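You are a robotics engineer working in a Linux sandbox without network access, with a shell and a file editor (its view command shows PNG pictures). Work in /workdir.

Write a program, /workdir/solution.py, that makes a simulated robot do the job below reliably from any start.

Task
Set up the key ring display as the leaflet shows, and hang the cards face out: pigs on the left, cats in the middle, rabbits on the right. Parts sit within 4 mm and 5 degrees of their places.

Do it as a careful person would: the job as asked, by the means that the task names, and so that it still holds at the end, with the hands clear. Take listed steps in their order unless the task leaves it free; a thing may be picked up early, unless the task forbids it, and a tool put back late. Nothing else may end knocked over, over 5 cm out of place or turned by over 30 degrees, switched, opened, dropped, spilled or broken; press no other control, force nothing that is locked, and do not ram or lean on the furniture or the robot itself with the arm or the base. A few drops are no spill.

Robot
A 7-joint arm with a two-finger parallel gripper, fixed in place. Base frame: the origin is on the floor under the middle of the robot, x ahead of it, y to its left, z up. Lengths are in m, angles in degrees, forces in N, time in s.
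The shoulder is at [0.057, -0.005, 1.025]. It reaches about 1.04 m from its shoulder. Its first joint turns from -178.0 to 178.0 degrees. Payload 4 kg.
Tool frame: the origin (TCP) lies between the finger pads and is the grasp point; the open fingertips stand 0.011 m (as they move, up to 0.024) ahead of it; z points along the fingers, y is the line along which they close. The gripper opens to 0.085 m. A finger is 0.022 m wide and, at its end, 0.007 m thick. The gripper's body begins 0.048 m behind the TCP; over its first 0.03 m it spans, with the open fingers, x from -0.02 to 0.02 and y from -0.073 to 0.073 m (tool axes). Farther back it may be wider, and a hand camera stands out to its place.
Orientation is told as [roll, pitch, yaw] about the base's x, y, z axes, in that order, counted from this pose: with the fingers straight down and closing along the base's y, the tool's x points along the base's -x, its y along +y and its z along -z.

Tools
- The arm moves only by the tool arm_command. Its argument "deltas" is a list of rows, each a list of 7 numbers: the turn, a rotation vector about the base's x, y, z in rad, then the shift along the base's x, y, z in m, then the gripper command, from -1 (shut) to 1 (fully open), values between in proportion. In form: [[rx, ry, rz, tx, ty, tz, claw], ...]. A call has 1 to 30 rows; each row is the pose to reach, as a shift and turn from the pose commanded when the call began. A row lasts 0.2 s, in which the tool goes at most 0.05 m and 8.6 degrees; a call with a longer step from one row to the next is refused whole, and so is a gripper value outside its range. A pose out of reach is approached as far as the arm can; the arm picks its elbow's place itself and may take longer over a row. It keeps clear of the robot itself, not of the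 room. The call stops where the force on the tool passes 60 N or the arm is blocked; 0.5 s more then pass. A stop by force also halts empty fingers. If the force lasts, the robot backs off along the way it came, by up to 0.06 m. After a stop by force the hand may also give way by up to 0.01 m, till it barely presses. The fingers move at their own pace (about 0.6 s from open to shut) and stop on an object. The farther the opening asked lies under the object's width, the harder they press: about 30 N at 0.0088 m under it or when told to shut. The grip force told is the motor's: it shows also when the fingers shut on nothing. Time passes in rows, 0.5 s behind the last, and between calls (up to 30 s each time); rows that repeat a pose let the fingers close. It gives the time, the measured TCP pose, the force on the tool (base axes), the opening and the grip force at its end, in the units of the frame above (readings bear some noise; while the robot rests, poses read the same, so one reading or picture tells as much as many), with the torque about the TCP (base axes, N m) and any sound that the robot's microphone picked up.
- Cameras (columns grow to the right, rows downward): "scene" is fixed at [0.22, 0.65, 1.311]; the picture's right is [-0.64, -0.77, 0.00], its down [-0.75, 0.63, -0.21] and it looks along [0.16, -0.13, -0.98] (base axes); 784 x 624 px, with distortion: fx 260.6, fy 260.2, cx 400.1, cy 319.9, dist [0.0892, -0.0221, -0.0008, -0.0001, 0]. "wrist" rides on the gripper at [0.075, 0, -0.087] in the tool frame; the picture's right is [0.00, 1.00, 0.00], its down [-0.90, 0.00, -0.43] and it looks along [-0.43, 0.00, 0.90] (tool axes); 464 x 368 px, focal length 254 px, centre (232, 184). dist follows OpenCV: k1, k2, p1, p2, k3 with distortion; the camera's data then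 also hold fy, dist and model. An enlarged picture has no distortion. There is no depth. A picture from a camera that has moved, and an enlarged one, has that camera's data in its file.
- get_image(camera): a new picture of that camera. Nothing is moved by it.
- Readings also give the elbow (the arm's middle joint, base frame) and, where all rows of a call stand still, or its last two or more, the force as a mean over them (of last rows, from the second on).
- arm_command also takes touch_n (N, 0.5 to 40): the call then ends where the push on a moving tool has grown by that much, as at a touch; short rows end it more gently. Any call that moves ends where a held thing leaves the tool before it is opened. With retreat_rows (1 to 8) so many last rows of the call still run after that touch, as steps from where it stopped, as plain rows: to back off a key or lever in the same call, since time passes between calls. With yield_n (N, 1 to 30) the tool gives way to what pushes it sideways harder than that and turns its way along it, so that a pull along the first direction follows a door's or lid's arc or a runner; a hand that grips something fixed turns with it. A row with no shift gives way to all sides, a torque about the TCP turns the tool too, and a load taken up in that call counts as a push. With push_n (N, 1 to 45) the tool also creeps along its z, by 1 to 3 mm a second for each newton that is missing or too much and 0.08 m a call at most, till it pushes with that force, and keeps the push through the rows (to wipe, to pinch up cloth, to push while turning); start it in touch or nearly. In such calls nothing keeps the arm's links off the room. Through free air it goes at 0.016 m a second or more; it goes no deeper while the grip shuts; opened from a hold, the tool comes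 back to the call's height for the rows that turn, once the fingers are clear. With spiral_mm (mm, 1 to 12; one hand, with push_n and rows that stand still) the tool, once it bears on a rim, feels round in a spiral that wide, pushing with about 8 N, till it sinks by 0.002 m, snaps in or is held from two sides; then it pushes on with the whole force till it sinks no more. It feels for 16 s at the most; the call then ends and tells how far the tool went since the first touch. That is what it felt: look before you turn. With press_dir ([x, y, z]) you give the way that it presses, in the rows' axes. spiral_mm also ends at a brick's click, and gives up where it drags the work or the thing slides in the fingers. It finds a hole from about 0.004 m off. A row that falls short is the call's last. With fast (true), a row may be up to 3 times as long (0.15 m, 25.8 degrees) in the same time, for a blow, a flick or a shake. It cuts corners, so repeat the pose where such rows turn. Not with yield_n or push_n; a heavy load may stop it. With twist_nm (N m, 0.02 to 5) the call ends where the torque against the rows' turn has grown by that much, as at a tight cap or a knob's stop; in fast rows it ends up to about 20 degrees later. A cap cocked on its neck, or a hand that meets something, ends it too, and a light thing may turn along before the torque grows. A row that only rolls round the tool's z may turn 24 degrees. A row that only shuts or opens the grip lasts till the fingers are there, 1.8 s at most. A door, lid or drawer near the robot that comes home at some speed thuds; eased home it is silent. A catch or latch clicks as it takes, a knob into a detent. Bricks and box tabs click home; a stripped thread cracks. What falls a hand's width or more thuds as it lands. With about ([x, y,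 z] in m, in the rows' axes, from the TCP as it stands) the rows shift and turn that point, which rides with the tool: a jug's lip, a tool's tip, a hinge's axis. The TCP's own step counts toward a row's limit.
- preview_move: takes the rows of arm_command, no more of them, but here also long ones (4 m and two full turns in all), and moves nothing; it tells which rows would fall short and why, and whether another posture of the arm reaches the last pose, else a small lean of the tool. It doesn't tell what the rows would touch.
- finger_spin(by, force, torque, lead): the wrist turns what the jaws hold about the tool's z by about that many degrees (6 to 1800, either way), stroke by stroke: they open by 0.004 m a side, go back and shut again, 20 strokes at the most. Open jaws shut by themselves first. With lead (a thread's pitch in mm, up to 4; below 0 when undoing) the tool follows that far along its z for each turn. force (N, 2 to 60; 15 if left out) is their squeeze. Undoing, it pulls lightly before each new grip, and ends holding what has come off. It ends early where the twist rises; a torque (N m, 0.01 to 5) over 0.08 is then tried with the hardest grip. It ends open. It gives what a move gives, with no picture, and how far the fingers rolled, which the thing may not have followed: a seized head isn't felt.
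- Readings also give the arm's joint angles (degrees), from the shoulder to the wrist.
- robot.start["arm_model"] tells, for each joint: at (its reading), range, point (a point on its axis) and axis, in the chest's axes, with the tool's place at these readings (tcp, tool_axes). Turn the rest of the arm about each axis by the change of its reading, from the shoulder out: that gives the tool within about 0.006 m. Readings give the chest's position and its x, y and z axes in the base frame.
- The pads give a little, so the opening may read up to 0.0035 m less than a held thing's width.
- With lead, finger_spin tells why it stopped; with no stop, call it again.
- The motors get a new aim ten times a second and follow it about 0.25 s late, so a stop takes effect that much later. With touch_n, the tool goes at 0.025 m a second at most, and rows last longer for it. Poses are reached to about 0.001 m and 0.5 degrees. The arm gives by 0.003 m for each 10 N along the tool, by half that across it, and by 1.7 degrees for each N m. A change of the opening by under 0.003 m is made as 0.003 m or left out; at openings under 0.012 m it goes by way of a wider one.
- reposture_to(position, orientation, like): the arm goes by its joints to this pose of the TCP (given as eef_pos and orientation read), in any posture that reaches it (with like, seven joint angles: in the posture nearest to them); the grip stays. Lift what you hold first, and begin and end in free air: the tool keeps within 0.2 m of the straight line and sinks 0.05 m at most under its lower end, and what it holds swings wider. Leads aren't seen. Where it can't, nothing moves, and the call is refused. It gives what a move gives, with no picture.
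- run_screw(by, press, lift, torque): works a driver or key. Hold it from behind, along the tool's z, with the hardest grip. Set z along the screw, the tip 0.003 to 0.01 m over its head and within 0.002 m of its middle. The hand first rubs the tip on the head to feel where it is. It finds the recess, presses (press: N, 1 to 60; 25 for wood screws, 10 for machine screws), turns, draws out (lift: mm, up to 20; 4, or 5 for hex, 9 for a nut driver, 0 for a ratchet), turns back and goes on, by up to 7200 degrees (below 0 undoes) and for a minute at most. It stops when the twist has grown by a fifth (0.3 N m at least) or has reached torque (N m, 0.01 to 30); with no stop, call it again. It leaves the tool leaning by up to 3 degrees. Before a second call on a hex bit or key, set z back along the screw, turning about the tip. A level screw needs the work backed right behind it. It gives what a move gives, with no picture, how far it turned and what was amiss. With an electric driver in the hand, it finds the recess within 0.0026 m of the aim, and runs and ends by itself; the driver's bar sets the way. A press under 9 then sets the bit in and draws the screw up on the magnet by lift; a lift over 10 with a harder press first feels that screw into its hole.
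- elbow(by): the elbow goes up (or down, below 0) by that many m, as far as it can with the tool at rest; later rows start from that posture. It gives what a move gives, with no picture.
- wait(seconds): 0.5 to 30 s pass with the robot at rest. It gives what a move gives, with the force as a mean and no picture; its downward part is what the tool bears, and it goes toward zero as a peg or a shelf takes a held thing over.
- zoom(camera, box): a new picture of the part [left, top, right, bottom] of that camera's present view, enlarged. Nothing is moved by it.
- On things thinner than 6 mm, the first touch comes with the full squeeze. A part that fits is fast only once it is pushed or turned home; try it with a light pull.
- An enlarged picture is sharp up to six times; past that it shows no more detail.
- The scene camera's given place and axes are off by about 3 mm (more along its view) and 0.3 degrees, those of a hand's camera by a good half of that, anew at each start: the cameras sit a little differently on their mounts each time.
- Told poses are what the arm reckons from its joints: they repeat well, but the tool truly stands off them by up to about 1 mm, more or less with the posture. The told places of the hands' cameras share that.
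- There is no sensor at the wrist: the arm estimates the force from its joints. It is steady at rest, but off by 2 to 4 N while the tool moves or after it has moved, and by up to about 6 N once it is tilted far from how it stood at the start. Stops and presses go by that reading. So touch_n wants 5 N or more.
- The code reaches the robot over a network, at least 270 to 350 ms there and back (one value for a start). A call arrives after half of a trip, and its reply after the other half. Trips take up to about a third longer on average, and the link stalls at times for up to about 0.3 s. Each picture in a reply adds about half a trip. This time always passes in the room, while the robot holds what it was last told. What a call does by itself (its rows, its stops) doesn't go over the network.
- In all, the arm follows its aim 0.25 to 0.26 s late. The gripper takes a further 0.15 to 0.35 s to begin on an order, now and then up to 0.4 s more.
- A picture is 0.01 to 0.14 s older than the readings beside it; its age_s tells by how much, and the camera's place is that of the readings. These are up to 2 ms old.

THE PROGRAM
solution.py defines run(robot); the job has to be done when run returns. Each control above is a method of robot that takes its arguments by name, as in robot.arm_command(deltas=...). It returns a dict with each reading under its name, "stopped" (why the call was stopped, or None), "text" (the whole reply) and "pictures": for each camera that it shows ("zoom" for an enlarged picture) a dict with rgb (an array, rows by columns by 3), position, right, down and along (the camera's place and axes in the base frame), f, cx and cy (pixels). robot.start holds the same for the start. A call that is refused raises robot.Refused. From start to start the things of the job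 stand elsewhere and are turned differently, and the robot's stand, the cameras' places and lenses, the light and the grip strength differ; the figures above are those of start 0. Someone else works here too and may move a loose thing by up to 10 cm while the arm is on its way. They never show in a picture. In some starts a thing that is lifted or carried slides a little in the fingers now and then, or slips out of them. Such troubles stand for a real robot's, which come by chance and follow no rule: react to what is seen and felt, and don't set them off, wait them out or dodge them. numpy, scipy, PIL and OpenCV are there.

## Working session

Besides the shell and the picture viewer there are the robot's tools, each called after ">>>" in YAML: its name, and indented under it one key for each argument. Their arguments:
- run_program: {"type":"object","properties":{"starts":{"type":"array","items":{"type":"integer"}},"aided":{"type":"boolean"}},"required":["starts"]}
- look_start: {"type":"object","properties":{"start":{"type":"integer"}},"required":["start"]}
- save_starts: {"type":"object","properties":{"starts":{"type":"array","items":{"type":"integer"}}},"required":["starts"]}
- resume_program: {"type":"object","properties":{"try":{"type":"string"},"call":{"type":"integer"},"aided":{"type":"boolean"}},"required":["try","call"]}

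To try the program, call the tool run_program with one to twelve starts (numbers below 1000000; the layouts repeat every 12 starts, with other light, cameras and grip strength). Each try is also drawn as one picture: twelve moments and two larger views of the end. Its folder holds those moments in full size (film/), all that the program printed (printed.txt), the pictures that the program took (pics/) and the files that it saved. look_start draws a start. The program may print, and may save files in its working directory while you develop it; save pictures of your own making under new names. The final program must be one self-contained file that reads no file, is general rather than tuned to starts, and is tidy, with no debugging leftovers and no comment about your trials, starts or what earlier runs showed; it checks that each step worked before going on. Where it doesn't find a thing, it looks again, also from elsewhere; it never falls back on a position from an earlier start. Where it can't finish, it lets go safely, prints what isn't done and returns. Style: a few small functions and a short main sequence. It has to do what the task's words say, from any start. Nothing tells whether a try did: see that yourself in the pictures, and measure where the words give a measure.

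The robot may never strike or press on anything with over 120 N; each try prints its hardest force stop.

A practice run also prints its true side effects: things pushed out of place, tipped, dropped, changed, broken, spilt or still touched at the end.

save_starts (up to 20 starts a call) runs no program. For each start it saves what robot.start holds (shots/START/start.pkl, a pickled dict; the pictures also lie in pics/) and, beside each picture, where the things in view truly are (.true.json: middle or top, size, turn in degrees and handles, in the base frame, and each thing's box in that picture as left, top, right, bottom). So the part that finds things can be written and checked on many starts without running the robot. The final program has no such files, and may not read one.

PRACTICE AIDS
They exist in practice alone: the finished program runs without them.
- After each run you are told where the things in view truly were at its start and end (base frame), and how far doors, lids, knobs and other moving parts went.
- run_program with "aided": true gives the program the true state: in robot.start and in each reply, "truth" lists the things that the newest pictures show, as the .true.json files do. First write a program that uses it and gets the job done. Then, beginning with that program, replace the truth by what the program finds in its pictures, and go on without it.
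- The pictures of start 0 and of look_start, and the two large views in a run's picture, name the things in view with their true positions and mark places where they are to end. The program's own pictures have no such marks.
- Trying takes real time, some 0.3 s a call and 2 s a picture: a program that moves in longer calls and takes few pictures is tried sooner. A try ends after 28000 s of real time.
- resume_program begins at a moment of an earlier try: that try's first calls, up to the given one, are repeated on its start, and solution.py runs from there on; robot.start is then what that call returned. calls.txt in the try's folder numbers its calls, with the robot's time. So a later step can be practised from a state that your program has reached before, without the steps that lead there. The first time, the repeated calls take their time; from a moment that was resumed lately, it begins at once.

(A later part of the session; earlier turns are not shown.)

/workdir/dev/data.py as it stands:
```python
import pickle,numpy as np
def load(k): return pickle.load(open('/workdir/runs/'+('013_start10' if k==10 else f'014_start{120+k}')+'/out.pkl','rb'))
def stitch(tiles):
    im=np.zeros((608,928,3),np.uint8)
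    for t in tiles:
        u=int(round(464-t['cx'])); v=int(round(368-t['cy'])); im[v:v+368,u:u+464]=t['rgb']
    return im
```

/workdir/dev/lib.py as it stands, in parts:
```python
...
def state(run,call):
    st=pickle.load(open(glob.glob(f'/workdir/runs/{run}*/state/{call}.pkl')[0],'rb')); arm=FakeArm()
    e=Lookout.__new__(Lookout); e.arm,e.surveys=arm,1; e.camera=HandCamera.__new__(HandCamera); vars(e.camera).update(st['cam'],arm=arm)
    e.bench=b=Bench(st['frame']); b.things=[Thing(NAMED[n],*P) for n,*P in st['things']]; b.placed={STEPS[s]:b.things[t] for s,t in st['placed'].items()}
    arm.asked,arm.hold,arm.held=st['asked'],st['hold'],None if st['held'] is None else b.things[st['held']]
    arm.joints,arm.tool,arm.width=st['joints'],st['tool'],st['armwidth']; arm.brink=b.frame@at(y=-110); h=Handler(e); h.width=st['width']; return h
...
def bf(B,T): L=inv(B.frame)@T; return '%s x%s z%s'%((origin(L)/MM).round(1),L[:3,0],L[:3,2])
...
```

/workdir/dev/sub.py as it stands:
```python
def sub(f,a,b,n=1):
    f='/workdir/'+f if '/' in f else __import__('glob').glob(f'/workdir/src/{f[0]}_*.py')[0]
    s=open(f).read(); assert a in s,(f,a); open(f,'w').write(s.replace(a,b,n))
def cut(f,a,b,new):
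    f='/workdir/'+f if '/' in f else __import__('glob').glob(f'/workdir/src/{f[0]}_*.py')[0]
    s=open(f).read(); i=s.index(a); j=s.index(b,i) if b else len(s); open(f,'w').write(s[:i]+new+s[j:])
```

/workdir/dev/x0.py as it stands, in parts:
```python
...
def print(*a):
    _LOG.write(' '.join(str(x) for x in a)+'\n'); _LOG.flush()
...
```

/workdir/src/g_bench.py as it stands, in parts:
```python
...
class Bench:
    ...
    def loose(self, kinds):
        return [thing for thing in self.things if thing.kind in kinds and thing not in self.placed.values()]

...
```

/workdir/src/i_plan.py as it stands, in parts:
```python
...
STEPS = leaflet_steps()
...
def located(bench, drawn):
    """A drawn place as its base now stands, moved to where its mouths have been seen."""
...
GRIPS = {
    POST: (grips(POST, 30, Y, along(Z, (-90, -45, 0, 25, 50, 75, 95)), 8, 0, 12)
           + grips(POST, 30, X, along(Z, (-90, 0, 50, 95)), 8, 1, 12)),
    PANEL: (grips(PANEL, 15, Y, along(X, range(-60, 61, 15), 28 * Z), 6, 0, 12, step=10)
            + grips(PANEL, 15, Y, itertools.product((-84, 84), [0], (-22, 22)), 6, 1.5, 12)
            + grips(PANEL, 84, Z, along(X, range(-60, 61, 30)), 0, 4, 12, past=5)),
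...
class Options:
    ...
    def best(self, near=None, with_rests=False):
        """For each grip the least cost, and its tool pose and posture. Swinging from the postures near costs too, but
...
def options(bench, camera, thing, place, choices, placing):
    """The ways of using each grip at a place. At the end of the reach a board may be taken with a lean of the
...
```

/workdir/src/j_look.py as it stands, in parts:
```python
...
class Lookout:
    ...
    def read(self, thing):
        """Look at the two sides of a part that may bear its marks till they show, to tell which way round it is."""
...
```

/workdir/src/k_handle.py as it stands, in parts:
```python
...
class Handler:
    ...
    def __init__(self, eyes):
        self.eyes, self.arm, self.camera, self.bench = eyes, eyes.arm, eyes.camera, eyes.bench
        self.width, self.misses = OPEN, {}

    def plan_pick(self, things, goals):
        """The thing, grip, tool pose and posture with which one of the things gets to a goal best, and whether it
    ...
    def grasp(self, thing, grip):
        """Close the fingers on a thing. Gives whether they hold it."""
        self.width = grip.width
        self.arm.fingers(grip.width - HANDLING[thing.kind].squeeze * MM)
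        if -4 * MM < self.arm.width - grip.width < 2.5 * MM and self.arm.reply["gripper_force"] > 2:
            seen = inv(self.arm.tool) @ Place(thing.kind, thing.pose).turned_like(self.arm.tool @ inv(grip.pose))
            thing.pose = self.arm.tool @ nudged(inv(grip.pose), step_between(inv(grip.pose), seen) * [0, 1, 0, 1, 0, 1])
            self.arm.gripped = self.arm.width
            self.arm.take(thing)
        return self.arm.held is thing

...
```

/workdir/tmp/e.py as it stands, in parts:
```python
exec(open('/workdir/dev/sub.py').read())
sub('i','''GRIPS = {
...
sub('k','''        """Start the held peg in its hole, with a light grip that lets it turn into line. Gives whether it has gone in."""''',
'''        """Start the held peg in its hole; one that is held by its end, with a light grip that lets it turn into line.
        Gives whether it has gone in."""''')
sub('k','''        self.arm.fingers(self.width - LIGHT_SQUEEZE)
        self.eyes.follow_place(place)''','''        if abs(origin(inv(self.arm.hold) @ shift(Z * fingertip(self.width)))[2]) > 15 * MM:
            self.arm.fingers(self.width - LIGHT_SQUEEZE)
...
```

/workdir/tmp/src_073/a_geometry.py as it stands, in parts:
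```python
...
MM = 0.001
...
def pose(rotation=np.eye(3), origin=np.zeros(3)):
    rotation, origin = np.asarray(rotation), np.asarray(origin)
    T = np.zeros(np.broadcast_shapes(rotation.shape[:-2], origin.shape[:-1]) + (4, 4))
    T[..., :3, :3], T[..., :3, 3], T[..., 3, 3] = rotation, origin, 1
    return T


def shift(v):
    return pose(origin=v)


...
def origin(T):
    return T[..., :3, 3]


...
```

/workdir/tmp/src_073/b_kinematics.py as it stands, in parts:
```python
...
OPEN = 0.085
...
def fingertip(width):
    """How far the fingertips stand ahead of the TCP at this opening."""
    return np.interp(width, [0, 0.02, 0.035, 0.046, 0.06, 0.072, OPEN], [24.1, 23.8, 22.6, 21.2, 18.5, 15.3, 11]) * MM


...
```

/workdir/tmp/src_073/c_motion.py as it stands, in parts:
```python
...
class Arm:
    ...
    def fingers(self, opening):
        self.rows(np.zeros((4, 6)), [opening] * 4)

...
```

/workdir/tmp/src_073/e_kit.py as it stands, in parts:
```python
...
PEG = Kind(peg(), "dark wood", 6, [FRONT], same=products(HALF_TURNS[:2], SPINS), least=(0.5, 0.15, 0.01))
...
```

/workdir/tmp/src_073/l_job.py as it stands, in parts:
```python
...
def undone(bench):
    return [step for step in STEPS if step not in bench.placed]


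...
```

```bash
cd /workdir; cat src/j_look.py
```

```text
# ---------------------------------------------------------------- looking

UNKNOWN = np.array([box(1000, 500, (0, 110)), box(1300, (200, 450), (0, 280))])
DISPLAY_FRONT = products(at(x=np.arange(-120, 121, 60)), at(z=np.arange(0, 241, 60)), at(y=-50))
PEG_TIP = np.array([((2.4, y, 25), Z) for y in (-1.5, -0.5, 0.5, 1.5)]
                   + [((0, 3.94 * s, z), s * Y) for s in (-1, 1) for z in (13, 17, 21)])


def surface_of(thing, most=60):
    """Some points on a thing, and the normals times areas that go with them."""
    spots = thing.kind.shape.spots
    spots = spots[rng.permutation(len(spots))[:most]]
    return apply(thing.pose, spots[:, 0]), spots[:, 1] @ thing.pose[:3, :3].T


def lettering(header, view):
    """How much the view looks like the text "little charms", upright on the front of a header at this pose."""
    x, z = np.meshgrid(np.arange(-80, 80.1, 1), np.arange(-20, 20.1, 1))
    points = np.stack([x, np.full(x.shape, -7.5), z], -1).reshape(-1, 3) * MM
    seen = view.sees(HEADER.shape, header, points).reshape(x.shape)
    letters, ascenders, gap = np.abs(z) < 6, np.abs(z - 10.5) < 2, (np.abs(z) < 6) & (np.abs(x + 16) < 4)
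    if seen[letters].mean() < 0.4 or unit(origin(header) - view.eye) @ header[:3, 1] < 0.25:
        return 0
    light = view.features[2].take(view.project(header[None], points)[1][0]).reshape(x.shape)
    ink = seen & (light > np.percentile(light[seen], 35) + 0.25)

    def inked(zone):
        return ink[zone].sum() / max(seen[zone].sum(), 1)

    upright = 2 * (inked(ascenders) - inked(ascenders[::-1, ::-1])) - inked(gap) + inked(gap[::-1, ::-1])
    return inked(letters) + upright - 3 * max(inked(z > 15), inked(z < -15)) - 0.05


def legibility(kind, T, view):
    """How clearly the view shows the marks of a part at this pose: 0 where they would be out of sight."""
    if kind is HEADER:
        return lettering(T, view)
    *_, share, strength, length = edge_misses(MARKS[kind][1], T, view, 0.6 * MM)
    return length @ (strength * np.exp(-share ** 2) - 0.3) / (length.sum() + 30)


class Lookout:
    """Keeps what is known of the bench up to date, with the hand's camera."""

    def __init__(self, arm):
        self.arm, self.camera, self.bench, self.surveys = arm, HandCamera(arm), Bench(AHEAD), 0

    def obstacles(self):
        return self.bench.obstacles(self.arm.held)

    def close_up(self, thing, points=None):
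        return self.camera.close_up(thing.corners if points is None else points, self.bench.boxes(thing, part="screens"))

    def best_views(self, tools, points, areas, least_room):
        """Those of these tool poses from which a surface shows, the best first."""
        arm, screens = self.arm, self.bench.boxes(self.arm.held, part="screens")
        worth = -0.1 * efforts(tools[:, None], self.obstacles())[1].min(1) - np.array([0.3, 0.001]) @ apart(tools, arm.tool)
        room = clearance(tools[:, None] @ arm.boxes(), np.concatenate([self.obstacles(), STAND]))
        possible = np.isfinite(worth) & (room >= least_room)
        sight = np.array([self.camera.sight(tool, points, areas, np.concatenate([screens, tool @ arm.screens()]))
                          for tool in tools[possible]])
        order = np.argsort(-worth[possible] - sight / sight.max(initial=0.01))
        return tools[possible][order[sight[order] > 0.03]]

    def visit(self, points, areas, unlike=(), count=400):
        """Go to where a surface shows well, from another side than in any views given. Gives whether there is such a place."""
        ways = unit(unit(rng.normal(size=(count, 3)) * [1, 1, 0]) - Z * np.tan(rng.uniform(0.5, 1.5, (count, 1))))
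        distances = np.maximum(1.3 * np.ptp(points, axis=0).max(), 0.17) + rng.uniform(0, 0.12, (count, 1))
        tools = self.camera.aimed(points.mean(0), ways, distances, rng.normal(size=(count, 3)))
        for view in unlike:
            tools = tools[unit(origin(tools @ self.camera.lens) - points.mean(0)) @ unit(view.eye - points.mean(0)) < 0.85]
        return any(self.arm.reach(tool, self.obstacles()) for tool in self.best_views(tools, points, areas, 0.03)[:5])

    def examine(self, thing):
        """Look for a thing anew in close views from two sides, however it may lie. Where it isn't there after all,
        it is struck off. Gives whether it is kept."""
        bench, kind, views = self.bench, thing.kind, []
        for _ in range(2):
            if self.visit(*surface_of(thing), views):
                views.append(self.close_up(thing, np.concatenate(thing.corners + CORNERS[:, None] * 0.015)))
        if not views:
            return True
        bench.things.remove(thing)
        for other in bench.things:
            account_for(other, views)
        found = [Thing(kind, T) for tilt in tilts(kind) if (T := bench.search(kind, views, tilt, thing.pose[None])) is not None]
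        credits = [bench.credit(other, views) for other in found]
        if max(credits, default=0) > 0:
            thing.pose, thing.doubtful = found[np.argmax(credits)].pose, kind in MARKS
            bench.things.append(thing)
        return thing in bench.things

    def gather(self, views):
        """Add the missing things that the views show and a close look bears out."""
        for _ in range(3):
            if all([self.examine(thing) for thing in self.bench.seek(views) if thing.kind in GRIPS]):
                break

    def sight(self, thing, views, mm):
        """Add a close view of a thing from here to the views, and set its pose by them. Gives how far it has moved,
        or inf where it had to be looked for anew."""
        views.append(self.close_up(thing))
        with suppress(Trouble):
            moved = refit(thing, views, mm)
            if agreement(thing.kind, thing.pose, views[-1:])[0] > 0.45 and self.bench.bears(thing):
                return moved
        views.clear()
        if not self.examine(thing):
            raise Trouble(f"the {thing.kind.shape.name} has been moved")
        return np.inf

    def inspect(self, thing, mm):
        """Look closely at a thing from where it shows well."""
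        self.visit(*surface_of(thing))
        self.sight(thing, [], mm)

    def read(self, thing):
        """Look at the two sides of a part that may bear its marks till they show, to tell which way round it is."""
        kind, views, (points, areas) = thing.kind, [], surface_of(thing, 999)
        normal = thing.pose[:3, :3] @ MARKS[kind][0]
        for side in sorted((normal, -normal), key=lambda side: side @ (origin(thing.pose) - SHOULDER)):
            on_side = unit(areas) @ side > 0.9
            if thing.doubtful and self.visit(points[on_side], areas[on_side]) and self.sight(thing, views, 3) < np.inf:
                scores = np.array([[legibility(kind, T, view) for view in views] for T in thing.pose @ kind.alike])
                best = scores.sum(1).argmax()
                thing.pose, thing.doubtful = thing.pose @ kind.alike[best], scores[best, -1] < 0.3

    def check_store(self, thing):
        """Take a round thing that stands in its holder to be where the holder is seen to have it: being large, the
        holder shows better how far off it is. Gives whether the thing is such a one."""
        place = place_of(self.bench, thing)
        if place.base is not PEG_BLOCK:
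            return False
        refit(self.bench.one(PEG_BLOCK), [self.close_up(self.bench.one(PEG_BLOCK))], 3)
        thing.pose = located(self.bench, place.drawn).turned_like(thing.pose)
        return True

    def check_hold(self):
        """See how the held thing sits in the fingers. A board shows little more than its top edge, and is taken to
        have sunk and turned about the pads only. Gives how far it has moved."""
        arm, thing, handling = self.arm, self.arm.held, HANDLING[self.arm.held.kind]
        close = handling.doubt * np.repeat([np.radians(1), MM], 3)
        wider = np.array([np.append(close[:3] * [1, 5, 1], [4 * MM, close[4], 4 * MM]),
                          np.append(np.minimum(30 * close[:3], [0.05, 0.17, 0.05]), [0.01, MM, 0.01])])
        pivot, way = thing.pose, origin(thing.pose) - origin(arm.tool @ self.camera.lens)
        if thing.kind in (PANEL, HEADER):
            pivot, way, wider = arm.tool @ at(z=12), -Z, wider * [0.3, 1, 0.3, 0.15, 0.7, 1]
        hold, axes = inv(pivot) @ thing.pose, facing(way, np.cross(arm.tool[:3, 1], way))[:3, :3]
        hinged = Thing(replace(thing.kind, shape=joined((thing.kind.shape, hold))), pivot)
        moved = track(hinged, hinged.kind, [self.close_up(thing)], [close, *wider], axes, handling.share)
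        thing.pose = hinged.pose @ hold
        arm.take(thing)
        return moved

    def peek(self, holder, point, out, count=200):
        """Shift the hand till it has a good view of a mouth from another side, and take that view."""
        across = facing(out, X + 0.3 * Y + 0.1 * Z, origin(holder.pose @ shift(point)))
        ring = origin(across @ SPINS[::2] @ at(x=13, z=1))
        steps = np.clip(rng.normal(size=(count, 6)), -1.3, 1.3) * rng.uniform(0.3, 1, (count, 1)) * np.repeat([0.22, 0.05], 3)
        ways = nudged(self.arm.tool, steps[:, None] * np.linspace([0], [1], 11))
        room = clearance((ways[:, 1:, None] @ self.arm.boxes()).reshape(count, -1, 4, 4), self.obstacles(), 9 * MM)
        rays = unit(origin(ways[:, [0, -1]] @ self.camera.lens) - origin(across))
        parallax = norm(rays[:, 0] - rays[:, 1], axis=1) * (room > 8 * MM)
        tools = ways[parallax > min(0.2, 0.4 * parallax.max()), -1]
        for tool in self.best_views(tools, ring, np.tile(out, (len(ring), 1)), 8 * MM) if len(tools) else []:
            if np.abs(reaching(tool, self.arm.joints) - self.arm.joints).max() < 25:
                self.arm.line(tool)
                break
        return self.close_up(holder, apply(across, CORNERS * [0.04, 0.04, 0]))

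    def follow(self, point, mm=2.5):
        """See from here where the display stands. Where it tips, it is taken to have shifted as it has at the point."""
        parts, whole = self.bench.display()
        local = inv(whole.pose) @ shift(point)
        views = [self.camera.close_up(whole.corners, self.bench.boxes(*parts, part="screens"))]
        with suppress(Hidden):
            track(whole, in_sight(whole, views), views, [slack(whole.kind, mm) * k for k in (1, 2, 4)], enough=0.6)
            self.bench.stand(shift(origin(whole.pose @ local) - origin(level(whole.pose) @ local)) @ level(whole.pose))

    def follow_place(self, place):
        """Move a place in the display along with the display."""
        if place.drawn in STEPS:
            self.follow(origin(place.pose))
            place.pose = located(self.bench, place.drawn).pose

    def check_mouths(self, place):
        """Look at the mouths of a place from two sides, and move the place to where they are."""
        start = self.arm.tool
        self.follow_place(place)
        for holder, point in place.mouths:
            views = [self.close_up(holder), self.peek(holder, point, place.out)]
            self.arm.go(start)
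            with suppress(Trouble if holder.kind is POST else Hidden):
                refit(holder, views, 1.3)
            place.pose = located(self.bench, place.drawn).pose

    def gauge(self, peg, place):
        """Find a peg in the display by its dark tip. Gives how far it is out of its hole, or None if the tip is hidden."""
        peg.pose = place.rest
        view = self.close_up(peg)
        tip, outward = np.swapaxes(PEG_TIP @ facing(Z, -origin(inv(peg.pose) @ view.camera))[:3, :3].T, 0, 1)
        if not view.project(place.pose @ sagging(np.array([0, 3.0])), (tip + 1.5 * outward) * MM)[2].all():
            return None
        out, aside = np.reshape(np.meshgrid(np.arange(-0.6, 5.7, 0.1), np.arange(-6, 6.1, 0.5)), (2, -1))
        poses = place.pose @ sagging(out, aside)
        scores = darkness(view, poses, tip, outward)
        FITLOG(PEG, peg.pose, poses[scores.argmax()], [view], np.array([scores.max(), out[scores.argmax()]]), True, peg.pose[:3, :3])
        if scores.max() < 0.15:
            raise Trouble("a peg is not in its hole")
        peg.pose = poses[scores.argmax()]
        return out[scores.argmax()] * MM

    def looseness(self, steps):
        """How far the pegs of these steps are out of their holes, as far as three places show them."""
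        outs = dict.fromkeys(steps)
        for _ in range(3):
            unseen = [step for step in steps if outs[step] is None]
            if unseen:
                tips = np.array([located(self.bench, step).rest @ at(z=25) for step in unseen])
                self.visit(origin(tips), unit(tips[:, :3, 1] + tips[:, :3, 2]))
                self.follow(origin(tips).mean(0))
                outs.update({step: self.gauge(self.bench.placed[step], located(self.bench, step)) for step in unseen})
        return {step: out or 0 for step, out in outs.items()}

    def check_seat(self, thing, place):
        """See that a thing which has been let go at a place has stayed there."""
        thing.pose = landing(thing.kind, place.pose)
        if not place.mouths:
            self.inspect(thing, 6)
            return
        self.follow_place(place)
        thing.pose = place.rest
        if thing.kind is PEG and place.drawn in STEPS:
            self.gauge(thing, place)
            return
        refit(thing, [self.close_up(thing)], 2)
        if not place.has(thing):
            raise Trouble(f"the {thing.kind.shape.name} does not sit right")

    def overlook(self, middle):
        """Go to where the bench shows round so many mm right of its middle, each time a little differently.
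        Gives whether there is a way."""
        spread = np.linspace(0.5 * min(self.surveys, 1), 1.5, 40)
        a, b, up, yaw, tilt = rng.normal(size=(5, 40)) * np.array([[40], [50], [15], [25], [8]]) * spread
        eyes = self.bench.frame @ at(middle + a, b - 110, 480 + up) @ turn(Z, 90 + yaw) @ turn(Y, tilt - 30) @ turn(X, 180)
        tools, obstacles = eyes @ shift(-origin(self.camera.lens)), np.concatenate([self.obstacles(), self.bench.frame @ UNKNOWN])
        return any(self.arm.reach(tool, obstacles) for tool in tools[efforts(tools[:, None])[1].min(1) < 2][:8])

    def find_board(self):
        """Find the kit's board with the scene camera, or else with the hand's."""
        frame = board_frame(self.arm.robot.get_image(camera="scene")["pictures"]["scene"])
        for middle in (0, 150, -150):
            if frame is None and self.overlook(middle):
                frame = board_frame(self.camera.wide_picture())
        if frame is None:
            raise Trouble("the kit is not to be seen")
        self.bench.frame = level(frame)

    def survey(self):
        """Take pictures of the whole bench, and of the display from its front."""
        arm, bench = self.arm, self.bench
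        if not arm.held:
            arm.fingers(OPEN)
        pictures = [self.camera.wide_picture() for middle in (380, 80, -250) if self.overlook(middle)]
        if not pictures:
            raise Trouble("the arm found no way to look at the bench")
        if self.camera.white is None:
            self.camera.calibrate(white_of([picture["rgb"] for picture in pictures]))
        if len(bench.placed) > 3:
            front = bench.placed[STEPS[0]].pose @ DISPLAY_FRONT
            if self.visit(origin(front), -front[:, :3, 1]):
                pictures.append(self.camera.wide_picture())
        self.surveys += 1
        return [self.camera.view(picture, arm.screens()) for picture in pictures]

    def confirm(self, thing, views):
        """Whether a known thing is still where it was, as far as the views can tell."""
        for view in views:
            view.screen(self.bench.boxes(thing, self.arm.held, part="screens"))
        trial = replace(thing)
        try:
            return (agreement(thing.kind, thing.pose, views)[2] < 0.02
                    or refit(trial, views, 2) < 5 * MM and slid(thing.kind, trial.pose, views) is trial.pose)
        except Trouble as trouble:
            return isinstance(trouble, Hidden)

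    def still_there(self, step):
        """Whether a close look shows the part of a step in the display."""
        part = self.bench.placed[step]
        for _ in range(2):
            try:
                self.visit(*surface_of(part))
                self.check_seat(part, located(self.bench, step))
                return True
            except Trouble:
                part.pose = located(self.bench, step).rest
        return False

    def check_display(self, views):
        """Find the display again, and strike off the parts that have left it: any that holds no later one, and
        that the views don't bear out."""
        bench, (parts, whole) = self.bench, self.bench.display()
        for view in views:
            view.screen(bench.boxes(*parts, self.arm.held, part="screens"))
        starts = [whole.pose] * 2
        if agreement(whole.kind, whole.pose, views)[0] < 0.5:
            starts += [T for T in [bench.search(PLINTH, views) for _ in range(3)] if T is not None]
        found = fit(whole.kind, starts, views, slack(whole.kind, 4))
        bench.stand(level(whole.pose if found is None else found))
        for step in reversed(STEPS[1:]):
            if step in bench.placed and not any(earlier is step for later in bench.placed for earlier, _ in later.mouths):
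                part = bench.placed[step]
                for view in views:
                    view.screen(bench.boxes(part, self.arm.held, part="screens"))
                edges, colour, share = agreement(part.kind, part.pose, views)
                if not (min(edges, colour) > 0.6 and share > 0.05 or self.still_there(step)):
                    bench.things.remove(bench.placed.pop(step))

    def verify(self, things):
        """Strike off those of these things that a close look does not bear out."""
        for thing in things:
            with suppress(Trouble):
                self.inspect(thing, 3)

    def recall(self, views):
        """Go through the known things that the views don't bear out, or that were left in the display unchecked. A
        part gets a close look; what parts may cover stays where it was, unless it shows clearly elsewhere."""
        bench = self.bench
        for thing in bench.loose(KINDS):
            if thing is self.arm.held or place_of(bench, thing).drawn not in STEPS and self.confirm(thing, views):
                continue
            if thing.kind in GRIPS:
                self.verify([thing])
            elif (found := bench.search(thing.kind, views, FLUSH, thing.pose[None])) is not None:
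                if agreement(thing.kind, found, views)[0] > agreement(thing.kind, thing.pose, views)[0] + 0.15:
                    thing.pose = found

    def take_stock(self, views):
        """Keep the things that are still there, and find the others: first where they belong, then anywhere."""
        bench = self.bench
        self.recall(views)
        known, bench.things = bench.things, []
        for view in views:
            view.screen(NO_BOXES)
        for thing in known:
            bench.add(thing, views * (thing is not self.arm.held))
        for spread, kind in itertools.product((leeway(0.1, 1, 4, 2), leeway(0.1, 3, 10, 6)), PACKING):
            bench.find(kind, bench.homes(kind), views, spread)
        bench.seek(views, PACKING)
        bench.reframe()
        self.arm.brink = bench.frame @ at(y=-110)
        for kind in (HEADER, PANEL, POST, PEG, *CARDS, FINIAL):
            bench.find(kind, bench.homes(kind), views, leeway(2 if kind in CARDS else 1, 1, 2, 1))
        for kind in bench.missing():
            if bench.placed and kind in GRIPS:
                bench.find(kind, np.array([place.rest for place in places_for(bench, kind, STEPS)]), views, slack(kind, 3))
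        self.verify([thing for thing in bench.loose(GRIPS) if known and thing not in known])
        self.gather(views)

    def rummage(self, views):
        """Look for what is missing in the patches of the bench that the views show worst, the largest first."""
        bench, points = self.bench, self.bench.floor_points()
        unseen = 1 / (1 + sum(view.project(EYE[None], points)[2][0] for view in views)) ** 3
        near = norm(points[:, None] - points, axis=2) < 0.12
        for _ in range(4):
            patch = near[(near @ unseen).argmax()]
            if bench.missing() and self.visit(points[patch], unseen[patch, None] * Z):
                view = self.camera.view(self.camera.wide_picture(), self.arm.screens())
                for thing in bench.things:
                    account_for(thing, [view])
                self.gather([view])
            unseen[patch] *= 0.01

    def look_over(self):
        """Find all things on the bench, from more places if need be, and see which steps are done."""
        bench = self.bench
        if not bench.things:
            self.find_board()
        views = self.survey()
        if len(bench.placed) == 1:
            bench.placed.clear()
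        if bench.placed:
            self.check_display(views)
        self.take_stock(views)
        bench.placed[STEPS[0]] = bench.one(PLINTH)
        if bench.missing() and bench.one(LEAFLET):
            self.rummage(views)
        for step in STEPS[1:]:
            for thing in bench.all(step.kind):
                if thing not in (self.arm.held, *bench.placed.values()) and located(bench, step).has(thing):
                    bench.placed.setdefault(step, thing)
        bench.stand(level(bench.one(PLINTH).pose))
```

```bash
cd /workdir; export OMP_NUM_THREADS=1 OPENBLAS_NUM_THREADS=1; cat > tmp/e1.py <<'E'
exec(open('dev/sub.py').read())
sub('k','''        self.width, self.misses = OPEN, {}''','''        self.width, self.flaw, self.misses = OPEN, 0, {}''')
sub('k','''        self.width = grip.width
        self.arm.fingers(grip.width - H''','''        self.width, self.flaw = grip.width, grip.flaw
        self.arm.fingers(grip.width - H''')
sub('k','''one that is held by its end, with a light grip''','''one that is held well, with a light grip''')
sub('k','''        if abs(origin(inv(self.arm.hold) @ shift(Z * fingertip(self.width)))[2]) > 15 * MM:''','''        if not self.flaw:''')
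E
python tmp/e1.py; cat tmp/pc.py; cat dev/lib.py; cat dev/hooks.py
```

```text
exec(open('/workdir/dev/lib.py').read())
def show(B,plan):
    if not plan: return print('   none')
    t,g,tool,q,direct=plan; print('  ',bf(B,t.pose),g.width,(origin(g.pose@shift(Z*fingertip(g.width)))/MM).round(),g.pose[:3,2],'direct',direct)
h=state('068_start40',1150); B=h.bench; t0=time.time(); show(B,h.plan_pick(B.loose([FINIAL]),[located(B,STEPS[6])])); print(time.time()-t0)
for run,call,step in (('068_start44',463,11),('068_start42',890,18),('068_start37',911,17)):
    h=state(run,call); B=h.bench; t0=time.time()
    for ro in (False,True):
        try: p,tool=h.plan_put([located(B,STEPS[step])],ro); print(run,ro,bf(B,p.pose),p.drawn in STEPS,time.time()-t0)
        except Trouble as e: print(run,e)
import os
for s in (35,36,37,38,39,40,41,42,43,44):
    run=f'068_start{s}'; cs=sorted(int(f[:-4]) for f in os.listdir(f'/workdir/runs/{run}/state'))
    for c in cs:
        st=pickle.load(open(f'/workdir/runs/{run}/state/{c}.pkl','rb'))
        if len(st['placed'])>=11 and st['held'] is None: break
    h=state(run,c); B=h.bench; print(run,c,len(B.placed))
    for step in FIRST_CARDS:
        for card in B.loose([step.kind]):
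            if not place_of(B,card).mouths:
                t0=time.time(); show(B,h.plan_pick([card],[located(B,step)]))
import sys,glob,json,pickle,time
sys.path.insert(0,'/workdir/dev')
for f in sorted(glob.glob('/workdir/src/*.py')): exec(compile(open(f).read(),f,'exec'))
np.set_printoptions(linewidth=200,suppress=True,precision=2)
def fileview(f,white=np.float32([-0.02,-0.01,4.9]),corr=EYE):
    j=json.load(open(f[:-4]+'.json')); return picview(dict(j,rgb=cv2.imread(f)[...,::-1]),white,corr)
def picview(j,white=np.float32([-0.02,-0.01,4.9]),corr=EYE):
    C=facing(j['along'],j['right'],j['position'])@corr
    v=View(j['rgb'],C,j['f'],np.array([j['cx'],j['cy']])-0.5,white); v.raw=j['rgb']; return v
def draw(v,items,k=1,screens=NO_BOXES):
    im=cv2.resize(np.ascontiguousarray(np.uint8(getattr(v,'raw',v.rgb))[...,::-1]),None,fx=k,fy=k,interpolation=cv2.INTER_CUBIC)
    for s,T in items:
        m=apply(T,s.edges[:,0]); e=s.edges[:,1]@T[:3,:3].T; e=unit(e)*np.minimum(norm(e,axis=1),0.008)[:,None]
        ok=showing(s,apply(inv(T),v.eye[None]))[0]&~hidden(v.eye,m,np.concatenate([screens,T@s.screens]))
        for a,b in zip((v.pixels(m-e/4)[ok]+0.5)*k-0.5,(v.pixels(m+e/4)[ok]+0.5)*k-0.5):
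            if abs(a).max()<5000: cv2.line(im,tuple(np.int32(a*16)),tuple(np.int32(b*16)),(255,0,0) if 'blue' not in s.name else (0,0,255),1,cv2.LINE_AA,4)
    return im
def rect(v,T,xr,yr,n=460):
    """plane z=0 of T, mm ranges, with ticks"""
    s=max(xr[1]-xr[0],yr[1]-yr[0])/n
    x,y=np.meshgrid(xr[0]+s*np.arange(n),yr[1]-s*np.arange(n))
    p=v.pixels(apply(T,np.stack([x,y,0*x],-1).reshape(-1,3)*MM)).reshape(n,n,2)
    im=cv2.remap(np.ascontiguousarray(v.raw[...,::-1]),np.float32(p),None,cv2.INTER_CUBIC)
    g=[t for t in (2,5,10,20,50) if t/s>=36][0]
    for t in np.arange(-400,400,g):
        u=int(round((t-xr[0])/s)); w=int(round((yr[1]-t)/s))
        if 0<=u<n: im[::3,u]=(255,0,0); cv2.putText(im,str(t),(u+1,10),0,0.35,(255,255,0),1)
        if 0<=w<n: im[w,::3]=(255,0,0); cv2.putText(im,str(t),(1,w-1),0,0.35,(255,255,0),1)
    return im
def mont(I,cols,out='/workdir/tmp/a.png'):
    h=max(i.shape[0] for i in I); w=max(i.shape[1] for i in I)
    I=[cv2.copyMakeBorder(i,0,h-i.shape[0]+2,0,w-i.shape[1]+2,0) for i in I]
    while len(I)%cols: I.append(np.zeros_like(I[0]))
    cv2.imwrite(out,np.vstack([np.hstack(I[i:i+cols]) for i in range(0,len(I),cols)]))
from data import load,stitch
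def toolof(r): return pose(Rotation.from_euler("xyz", r["orientation"], degrees=True).as_matrix()@FLIP,r['eef_pos'])
def pads_(width,a=1.5,b=6.6,c=3.3):
    s=Shape('pads',1.5); w=width/2/MM; tip=fingertip(width)/MM-c
    for g in (-1,1):
        s.line([(11,g*(w+a),tip-32),(11,g*(w+a),tip-2)],X).line([(11,g*w,tip),(11,g*(w+b-0.5),tip)],X,weight=3).line([(11,g*(w+b),tip-2),(11,g*(w+b),tip-32)],X)
        s.face(np.array([11,g*(w+4),tip-16])*MM,Y*2*MM,Z*15*MM,'grey')
    return s
def calib(o,**k):
    tl=[t for ts,r in o['survey'] for t in ts[::2]]; white=np.float32(np.median(np.concatenate([tones(t['rgb'])[::4,::4].reshape(-1,3) for t in tl]),0)+WHITE_FROM_BENCH)
    ts,r=o['fing'][0]; T=toolof(r); V=[picview(t,white) for t in ts]; s=pads_(r['width'],**k); sp=leeway(0.01,0.01,3,3)
    P=climb(s,np.array([T]*3),V,sp); P=P[0][P[1].argmax()]; P=refine(s,P,T,V,sp)
    return white,shift(-origin(inv(T)@P)@LENS[:3,:3])
LOGS=[]
LENS = facing([-0.43, 0, 0.903], Y, [0.075, 0, -0.087])
def FITLOG(kind,start,best,views,shares,ok,axes): LOGS.append((kind and kind.shape.name,shares,ok))
NAMED={q.shape.name:q for q in [LEAFLET,PLINTH,HEADER,*CARDS,FINIAL,PANEL,POST,PEG,*PACKING]}
def benchof(k):
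    th,F=pickle.load(open(f'/workdir/tmp/bench{k}.pkl','rb')); B=Bench(F); B.things=[Thing(NAMED[n],P) for n,P in th]; return B
def LOG(*a): LOGS.append(a)
def stitched(tiles,white,corr):
    im=np.float32(tiles[0]['rgb']); W=np.zeros((608,928,3),np.float32); N=np.zeros((608,928,1),np.float32)
    ramp=np.minimum(np.minimum(np.arange(368)+1,368-np.arange(368)),120)[:,None,None]
    for t in tiles:
        u=int(round(464-t['cx'])); v=int(round(368-t['cy'])); W[v:v+368,u:u+464]+=t['rgb']*ramp; N[v:v+368,u:u+464]+=ramp
    return picview(dict(tiles[0],rgb=W/N),white,corr)
def survey_views(o):
    white,corr=calib(o); V=[]
    for tiles,r in o['survey']:
        v=stitched(tiles,white,corr); v.screen(toolof(r)@hand_boxes(0.085)[:7]); V.append(v)
    return V
def plan_view(B,extra=[]):
    im=np.full((230,400,3),255,np.uint8)
    def px(p): q=apply(inv(B.frame),p)[:,:2]/MM; return np.int32(np.stack([q[:,0]*0.38+200,140-q[:,1]*0.38],1))
    col={'pink':(180,120,255),'yellow':(0,200,255),'blue':(255,120,0),'green':(0,160,0),'white':(0,0,0),'red wood':(40,70,160)}
    for b,c in [(B.frame@BOARD,(200,200,200))]+[(b,col.get(t.kind.colour,(120,170,190))) for t in B.things for b in t.boxes]+extra:
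        cv2.polylines(im,[cv2.convexHull(px(apply(b,CORNERS)))],True,c,1)
    P=B.one(PLINTH).pose; cv2.line(im,*px(apply(P,np.array([[-.08,-.052,0],[.08,-.052,0]]))).tolist(),(0,0,255),2)
    return im
class FakeArm(Arm):
    def __init__(self): pass
def state(run,call):
    st=pickle.load(open(glob.glob(f'/workdir/runs/{run}*/state/{call}.pkl')[0],'rb')); arm=FakeArm()
    e=Lookout.__new__(Lookout); e.arm,e.surveys=arm,1; e.camera=HandCamera.__new__(HandCamera); vars(e.camera).update(st['cam'],arm=arm)
    e.bench=b=Bench(st['frame']); b.things=[Thing(NAMED[n],*P) for n,*P in st['things']]; b.placed={STEPS[s]:b.things[t] for s,t in st['placed'].items()}
    arm.asked,arm.hold,arm.held=st['asked'],st['hold'],None if st['held'] is None else b.things[st['held']]
    arm.joints,arm.tool,arm.width=st['joints'],st['tool'],st['armwidth']; arm.brink=b.frame@at(y=-110); h=Handler(e); h.width=st['width']; return h
def fitdata(run,n):
    name,start,best,axes,vs=pickle.load(open(sorted(glob.glob(f'/workdir/runs/{run}*/fits/{n}.pkl'))[0],'rb')); V=[]
    for png,C,f,c,w,scr in vs:
        v=View(cv2.imdecode(png,1),C,f,c,w); v.raw=cv2.imdecode(png,1); v.screen(scr); v.scr=scr; V.append(v)
    return NAMED[name],start,best,axes,V
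def bf(B,T): L=inv(B.frame)@T; return '%s x%s z%s'%((origin(L)/MM).round(1),L[:3,0],L[:3,2])
def same_cam(v,ref,xr,yr):
    """v resampled into ref's intrinsics (same camera pose assumed), cropped"""
    x,y=np.meshgrid(np.arange(*xr),np.arange(*yr)); p=(np.stack([x,y],-1)-ref.centre)/ref.f*v.f+v.centre
    return cv2.remap(np.ascontiguousarray(v.raw[...,::-1]),np.float32(p),None,cv2.INTER_CUBIC)
def toolat(run,call):
    import re
    for l in open(glob.glob(f'/workdir/runs/{run}*/moves.txt')[0]):
        if l.split()[0]==str(call):
            a=[np.array(x.split(),float) for x in re.findall(r'\[([^\]]*)\]',l.split(' q ')[0])]
            return toolof(dict(eef_pos=a[-2]*MM,orientation=a[-1]))
def wides(run,h,first,last):
    """the wide views taken between these calls"""
    import os
    d=sorted(glob.glob(f'/workdir/runs/{run}*'))[0]; zs=[int(l.split()[0]) for l in open(d+'/calls.txt') if 'zoom' in l]
    fs=sorted(glob.glob(d+'/pics/*zoom.json'),key=lambda f:int(os.path.basename(f).split('_')[0])); F=dict(zip(zs[-len(fs):],fs)); V=[]
    for c in F:
        if first<=c<=last and c-1 not in F and all(c+k in F for k in range(4)):
            P=[dict(json.load(open(F[c+k])),rgb=cv2.imread(F[c+k][:-5]+'.png')[...,::-1]) for k in range(4)]
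            if len({p['f'] for p in P})==1:
                it=iter(P); h.camera.zoom=lambda *a: next(it); p=h.camera.wide_picture(); v=h.camera.view(p,h.arm.screens()); v.raw=np.uint8(p['rgb']); V.append(v)
    return V

# ======== dev hooks
import re, os, pickle, time, traceback, sys
np.set_printoptions(linewidth=250, suppress=True, precision=2)
NAMED = {q.shape.name: q for q in KINDS}
class DEV: calls = 0; t0 = time.time(); depth = 0; nfit = 0; hands = None; log = None; troubles = 0; t = 0
CH = np.random.default_rng(int(re.sub(r'\D', '', os.path.basename(os.getcwd())) or 0)); PLAN = {k: CH.integers(n) for k, n in dict(post=4, anel=3, ader=2, nial=2, peg=5, card=6).items()}
class Halt(BaseException): pass
def LOG(*a): print('%d %.0fs ' % (DEV.calls, time.time() - DEV.t0) + re.sub(r'\.(?=[ \]])', '', re.sub(r'(?<=[ \[]) +| +(?=\])', '', ' '.join(map(str, a)))).replace('-0 ', '0 ').replace('-0]', '0]'), file=DEV.log, flush=True)
def bf(T):
    L = inv(DEV.hands.bench.frame) @ T if DEV.hands else T
    return '%s x%s z%s' % ((origin(L) / MM).round().astype(int), L[:3, 0].round(1), L[:3, 2].round(1))
def overlay(v, s, T):
    im = np.ascontiguousarray(np.uint8(np.clip(v.rgb, 0, 255))[..., ::-1])
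    m = apply(T, s.edges[:, 0]); e = s.edges[:, 1] @ T[:3, :3].T; e = unit(e) * np.minimum(norm(e, axis=1), 0.006)[:, None]
    ok = showing(s, apply(inv(T), v.eye[None]))[0] & v.sees(s, T, s.edges[:, 0])
    for a, b in zip(v.pixels(m - e / 4)[ok], v.pixels(m + e / 4)[ok]):
        if abs(a).max() < 5000: cv2.line(im, tuple(np.int32(a * 16)), tuple(np.int32(b * 16)), (255, 0, 0) if 'blue' not in s.name else (0, 0, 255), 1, cv2.LINE_AA, 4)
    return im
WORDS = {'pink card': 'pig', 'yellow card': 'cat', 'blue card': 'rabbit', 'peg': 'wooden peg', 'panel': 'peg panel', 'post': 'post', 'plinth': 'plinth', 'header': 'header', 'finial': 'finial'}
def err(kind, T, axes):
    c = [np.array(t['centre']) for t in getattr(DEV, 'truth', None) or [] if WORDS.get(kind.shape.name, '?') in t['name'] and 'centre' in t]
    mid = origin(T @ (at(z=-3.4) if kind is FINIAL else at(y=-6.3) if kind in CARDS else EYE))
    return 'ERR %s' % ((min((mid - q for q in c), key=norm) @ DEV.hands.bench.frame[:3, :3]) / MM).round(1) if c else ''
def FITLOG(kind, start, best, views, shares, ok, axes):
    if kind is None: return LOG(start)
    if views and views[0].size[0] > 500: return
    if kind.shape.name in ('panel', 'header') and len(kind.shape.boxes) == 1:
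        o = NAMED[kind.shape.name]; h = kind.shape.boxes[0] @ inv(o.shape.boxes[0]); start, best, kind = start @ h, best @ h, o
    DEV.nfit += 1; d = (step_between(start, best).reshape(2, 3) @ axes)
    LOG('fit#%d' % DEV.nfit, kind.shape.name, shares[:2], np.degrees(d[0]).round(1), (d[1] / MM).round(1), err(kind, best, axes))
    if views and views[0].size[0] < 500:
        cv2.imwrite('fits/%d.jpg' % DEV.nfit, np.hstack([overlay(v, kind.shape, best) for v in views]))
        pickle.dump((kind.shape.name, start, best, axes, [(cv2.imencode('.png', v.raw)[1], v.camera, v.f, v.centre, v.white, v.scr) for v in views]), open('fits/%d.pkl' % DEV.nfit, 'wb'))
_vi, _vs = View.__init__, View.screen
def vi(self, rgb, camera, f, centre, white, hand=NO_BOXES): self.scr = NO_BOXES; self.hand = hand; _vi(self, rgb, camera, f, centre, white, hand); self.raw, self.white = np.uint8(rgb), white
def vs(self, boxes, afresh=True): self.scr = np.concatenate([self.hand, boxes]) if afresh else np.concatenate([self.scr, boxes]); _vs(self, boxes, afresh)
View.__init__, View.screen = vi, vs
class Proxy:
    def __init__(self, robot): self.r, self.start, self.Refused = robot, robot.start, robot.Refused
    def __getattr__(self, name):
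        def call(**k):
            arm = DEV.hands and DEV.hands.arm
            if CFG.get('chaos') and arm and arm.held and getattr(DEV, 'fuse', None) is not None and name in ('reposture_to', 'arm_command'):
                DEV.fuse -= 1 if name == 'reposture_to' else 0.3
                if DEV.fuse < 0 or DEV.place:
                    DEV.fuse = None
                    if name == 'reposture_to':
                        with suppress(Trouble): arm.reposture(arm.joints + CH.uniform(0.15, 0.9) * (np.array(k['like']) - arm.joints))
                    if arm.held:
                        LOG('CHAOS drop', brief(arm.held)); asked = arm.asked; arm.fingers(min(arm.width + 0.012, OPEN)); arm.fingers(asked)
                    raise Slipped('chaos')
            DEV.calls += 1
            try: r = getattr(self.r, name)(**k)
            except self.Refused as e: DEV.calls -= 1; LOG('REFUSED', name, str(e)[:150]); raise
            if r.get('stopped') or ('touch_n' in k and norm(r['force'])>4.5) or 'thud' in r['text']:
                LOG(name, len(k.get('deltas', [])), 'F', np.round(r['force'], 1), 'w%.1f' % (r['width'] / MM), 'STOP ' + str(r['stopped'])[8:44] if r.get('stopped') else '', 'THUD' * ('thud' in r['text']))
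            if name not in ('zoom', 'get_image'):
                print(DEV.calls, name[:3], len(k.get('deltas', [])), 'dt%.1f' % (r['t'] - DEV.t), (np.array(k['deltas'][-1][3:6]) / MM).round(1) if 'deltas' in k else '', (np.array(r['eef_pos']) / MM).round(1), np.round(r['orientation'], 1), 'q', np.round(r['joint angles']).astype(int), 'F', np.round(r['force'], 1), 'w%.1f' % (r['width'] / MM), r['stopped'] or '', file=DEV.log2, flush=True)
                if CFG.get('film', 0) and DEV.calls >= CFG['film']: self.r.get_image(camera='wrist')
            DEV.t = r.get('t', DEV.t); DEV.truth = r.get('truth')
            if DEV.calls >= CFG.get('until', 1e9): raise Halt('until')
            if time.time() - DEV.t0 > CFG.get('limit', 3000): raise Halt('time')
            return r
        return call
def pegs():
    if not getattr(DEV, 'truth', None): return
    T = DEV.hands.arm.robot.r.get_image(camera='scene')['truth']; DEV.calls += 1
    P = [t for t in T if 'plinth' in t['name']][0]; R = turn(Z, P['yaw'])[:3, :3]
    rows = sorted(((t['centre'][2] > 0.9, ((np.array(t['centre']) - P['centre']) @ R / MM).round(1), t.get('tilt')) for t in T if 'wooden peg' in t['name'] and t['centre'][2] > 0.82), key=lambda r: (r[0], r[1][0]))
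    LOG('PEGS', *['%s %s' % (r[1][1:], r[2]) for r in rows])
def save(tag):
    h = DEV.hands; b = h.bench; ix = b.things.index
    st = dict(things=[(t.kind.shape.name, t.pose, t.doubtful) for t in b.things], placed={STEPS.index(s): ix(t) for s, t in b.placed.items() if t in b.things}, frame=b.frame,
              cam={k: v for k, v in vars(h.camera).items() if k != 'arm'}, held=ix(h.arm.held) if h.arm.held else None, hold=h.arm.hold, asked=h.arm.asked, width=h.width, tag=tag,
              joints=h.arm.joints, tool=h.arm.tool, armwidth=h.arm.width)
    pickle.dump(st, open('state/%d.pkl' % DEV.calls, 'wb'))
def restore(st, arm):
    e = Lookout.__new__(Lookout); e.arm, e.surveys = arm, 1; e.camera = HandCamera.__new__(HandCamera); vars(e.camera).update(st['cam'], arm=arm)
    e.bench = b = Bench(st['frame']); b.things = [Thing(NAMED[n], *P) for n, *P in st['things']]; b.placed = {STEPS[s]: b.things[t] for s, t in st['placed'].items()}
    arm.brink = b.frame @ at(y=-110); arm.gripped = arm.width; arm.asked, arm.hold, arm.held = st['asked'], st['hold'], None if st['held'] is None else b.things[st['held']]
    return e
def brief(a):
    if isinstance(a, Thing): return a.kind.shape.name + bf(a.pose)
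    if isinstance(a, Place): return ('step%d ' % STEPS.index(a.drawn or a) if (a.drawn or a) in STEPS else 'slot ' if a.mouths else 'rest ') + a.kind.shape.name + (bf(a.pose) if a not in STEPS else '')
    if isinstance(a, Grip): return 'grip%.0f@%s z%s x%s' % (a.width / MM, (origin(a.pose @ shift(Z * fingertip(a.width))) / MM).round().astype(int), a.pose[:3, 2].round(1), a.pose[:3, 0].round(1))
    if isinstance(a, np.ndarray) and a.shape == (3,): return str((a / MM).round(1))
    return ''
def traced(owner, name, saves=False, result=False):
    f = getattr(owner, name) if owner else globals()[name]
    def g(*a, **k):
        if name == 'carry_out' and STEPS.index(a[1]) > 8: pegs()
        if saves: save(name)
        if name == 'carry_out' and STEPS.index(a[1]) > CFG.get('last', 99): raise Halt('last step')
        if not result: LOG(name, *map(brief, a))
        DEV.depth += 1
        if name in ('insert', 'grasp'): DEV.place = a[1] if name == 'insert' else None
        try: r = f(*a, **k)
        finally: DEV.depth -= 1
        if name == 'grasp' and r and CFG.get('chaos') and a[2].width < 0.08:
            key = a[1].kind.shape.name[-4:]; DEV.fuse = None
            if key in PLAN:
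                PLAN[key] -= 1
                if PLAN[key] < 0: DEV.fuse = CH.uniform(0.1, 1.6); PLAN[key] = CH.integers(2, 9) if key in ('card', 'peg') else 99
        if result: LOG(name, a[2] / MM if name == 'insert' else '', '->', r, 'w%.1f g%.0f' % (DEV.hands.arm.width / MM, DEV.hands.arm.reply['gripper_force']) if name == 'grasp' else '')
        return r
    setattr(owner, name, g) if owner else globals().update({name: g})
for n in ('carry_out', 'put', 'pick'): traced(Handler, n, True)
_wd = Handler.withdraw
def wd(self, kind, *first):
    if self.arm.held and getattr(DEV, 'place', None): LOG('release left %.1f' % (self.short_of(DEV.place) / MM))
    _wd(self, kind, *first)
Handler.withdraw = wd
for n in ('park', 'free', 'reseat', 'set_down', 'shove', 'scoop'): traced(Handler, n)
for n in ('grasp', 'insert'): traced(Handler, n, result=True)
for n in ('inspect', 'read', 'rummage', 'recall'): traced(Lookout, n)
_ex = Lookout.examine
def ex(self, thing):
    was = brief(thing); r = _ex(self, thing); LOG('examine', was, '->', brief(thing) if r else 'GONE', err(thing.kind, thing.pose, None)); return r
Lookout.examine = ex
traced(None, 'set_plinth', True); traced(None, 'drag')
_lo, _hi, _li, _bo, _run = Lookout.look_over, Handler.__init__, Lookout.__init__, back_off, run
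def lo(self):
    if CFG.pop('skip', 0): return
    len(self.bench.placed) > 8 and pegs(); LOG('look_over'); _lo(self); save('looked'); LOG('missing', [k.shape.name for k in self.bench.missing()], 'undone', [STEPS.index(s) for s in undone(self.bench)])
def hi(self, *a):
    _hi(self, *a); DEV.hands = self
    if 'state' in CFG: self.width = CFG['st']['width']
def li(self, arm):
    if 'state' in CFG: CFG['st'] = pickle.load(open(CFG['state'], 'rb')); vars(self).update(vars(restore(CFG['st'], arm)))
    else: _li(self, arm)
def back_off(*a):
    LOG('TROUBLE', repr(sys.exc_info()[1]), [f.name for f in traceback.extract_tb(sys.exc_info()[2]) if f.name != 'g'][1:]); DEV.troubles += 1; save('trouble')
    n = len(DEV.hands.bench.placed); DEV.same = getattr(DEV, 'same', 0) + 1 if n == getattr(DEV, 'n', -1) else 1; DEV.n = n
    if DEV.troubles > CFG.get('troubles', 99) or DEV.same > CFG.get('same', 5): raise Halt('troubles')
    _bo(*a)
Lookout.look_over, Handler.__init__, Lookout.__init__ = lo, hi, li
def run(robot):
    DEV.log, DEV.log2 = open('log.txt', 'w'), open('moves.txt', 'w'); os.makedirs('fits', exist_ok=True); os.makedirs('state', exist_ok=True); DEV.t0 = time.time(); DEV.calls = CFG.get('call', 0)
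    import cProfile; prof = cProfile.Profile(time.process_time)
    if CFG.get('prof') and os.getcwd().endswith(str(CFG['prof'])): prof.enable()
    try: _run(Proxy(robot))
    except Halt as e: print('halt', e)
    except Exception: LOG(traceback.format_exc()); print(traceback.format_exc()[-300:])
    prof.disable(); CFG.get('prof') and prof.dump_stats('prof')
    LOG('END t', DEV.t); print('calls', DEV.calls, 'real', round(time.time() - DEV.t0), 'cpu', round(time.process_time()), 'troubles', DEV.troubles)
```

```bash
cd /workdir; export OMP_NUM_THREADS=1 OPENBLAS_NUM_THREADS=1; ls runs/073_start52/state | sort -n | tr '\n' ' '; cat > tmp/pc2.py <<'E'
exec(open('/workdir/dev/lib.py').read())
def show(B,plan):
    if not plan: return print('   none')
    t,g,tool,q,direct=plan; print('  ',bf(B,t.pose),g.width,'flaw',round(g.flaw,2),(origin(g.pose@shift(Z*fingertip(g.width)))/MM).round(),g.pose[:3,2],'direct',direct)
print(len(GRIPS[PEG]))
import os
for run,call in (('073_start52',1251),('073_start52',1067)):
    h=state(run,call); B=h.bench; step=undone(B)[0]; print(run,call,STEPS.index(step),[bf(B,t.pose) for t in B.loose([PEG])])
    t0=time.time()
    for t in B.loose([PEG]): show(B,h.plan_pick([t],[located(B,[s for s in undone(B) if s.kind is PEG][0])]))
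    print(time.time()-t0)
for s in (45,46,47):
    run=f'073_start{s}'; cs=sorted(int(f[:-4]) for f in os.listdir(f'/workdir/runs/{run}/state'))
    for c in cs:
        st=pickle.load(open(f'/workdir/runs/{run}/state/{c}.pkl','rb'))
        if st['tag']=='carry_out' and len(st['placed']) in (8,10,14,16):
            h=state(run,c); B=h.bench; step=undone(B)[0]; t0=time.time(); print(run,c,STEPS.index(step),end=''); show(B,h.plan_pick(B.loose([PEG]),[located(B,step)]))
    h=state(run,cs[-1]); B=h.bench
    for step in B.placed:
        if step.kind is PEG:
            costs,tools,_=options(B,h.camera,B.placed[step],located(B,step),GRIPS[PEG],True).best(); g=GRIPS[PEG][costs.argmin()]
            print('  reseat',STEPS.index(step),costs.min().round(2),g.flaw,(origin(g.pose@shift(Z*fingertip(g.width)))/MM).round(),g.pose[:3,2],np.isfinite(costs).sum())
E
python tmp/pc2.py
```

```text
63.pkl 75.pkl 88.pkl 134.pkl 149.pkl 157.pkl 167.pkl 186.pkl 199.pkl 225.pkl 239.pkl 263.pkl 270.pkl 280.pkl 292.pkl 303.pkl 325.pkl 336.pkl 354.pkl 366.pkl 383.pkl 397.pkl 416.pkl 429.pkl 447.pkl 458.pkl 476.pkl 488.pkl 544.pkl 545.pkl 555.pkl 561.pkl 571.pkl 584.pkl 596.pkl 607.pkl 659.pkl 715.pkl 716.pkl 728.pkl 741.pkl 752.pkl 762.pkl 775.pkl 804.pkl 817.pkl 845.pkl 858.pkl 889.pkl 902.pkl 936.pkl 950.pkl 952.pkl 1016.pkl 1027.pkl 1039.pkl 1067.pkl 1078.pkl 1096.pkl 1154.pkl 1161.pkl 1245.pkl 1251.pkl 1275.pkl 1353.pkl 1359.pkl 1370.pkl 65
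073_start52 1251 16 ['[31.1 11.7 35.4] x[-0.64  0.77 -0.  ] z[0.77 0.64 0.  ]']
   none
0.11050105094909668
073_start52 1067 16 ['[220.9 -98.6  24.6] x[-0.21  0.98  0.01] z[0.98 0.21 0.01]']
   [220.9 -98.6  24.6] x[-0.21  0.98  0.01] z[0.98 0.21 0.01] 0.008 flaw 2.04 [ 0.  0. 14.] [ 0.    0.97 -0.26] direct True
0.3225855827331543
  reseat 8 0.37 0.0 [ 0.  0. 16.] [ 0.26  0.   -0.97] 12
  reseat 9 0.43 0.0 [ 0.  0. 16.] [ 0.26  0.   -0.97] 12
  reseat 10 0.59 0.0 [ 0.  0. 16.] [ 0.26  0.   -0.97] 12
  reseat 14 0.58 0.0 [ 0.  0. 16.] [ 0.26  0.   -0.97] 16
  reseat 15 0.53 0.0 [ 0.  0. 16.] [ 0.26  0.   -0.97] 16
  reseat 16 0.62 0.0 [ 1.  0. 16.] [ 0.5   0.   -0.87] 14
  reseat 8 0.75 0.0 [ 0.  0. 16.] [ 0.26  0.   -0.97] 12
  reseat 9 0.88 0.0 [ 1.  0. 16.] [ 0.5   0.   -0.87] 6
  reseat 10 1.04 0.0 [ 1.  0. 16.] [ 0.5   0.   -0.87] 8
  reseat 14 0.64 0.0 [ 1.  0. 16.] [ 0.5   0.   -0.87] 14
  reseat 15 0.73 0.0 [ 1.  0. 16.] [ 0.5   0.   -0.87] 10
  reseat 16 0.72 0.0 [ 1.  0. 16.] [ 0.71  0.   -0.71] 10
  reseat 8 0.51 0.0 [ 0.  0. 16.] [ 0.26  0.   -0.97] 10
  reseat 9 0.75 0.0 [ 1.  0. 16.] [ 0.5   0.   -0.87] 10
  reseat 10 0.98 0.0 [ 1.  0. 16.] [ 0.5   0.   -0.87] 8
  reseat 14 0.62 0.0 [ 1.  0. 16.] [ 0.5   0.   -0.87] 14
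  reseat 15 0.65 0.0 [ 1.  0. 16.] [ 0.5   0.   -0.87] 14
  reseat 16 0.83 0.0 [ 1.  0. 16.] [ 0.5   0.   -0.87] 10
```

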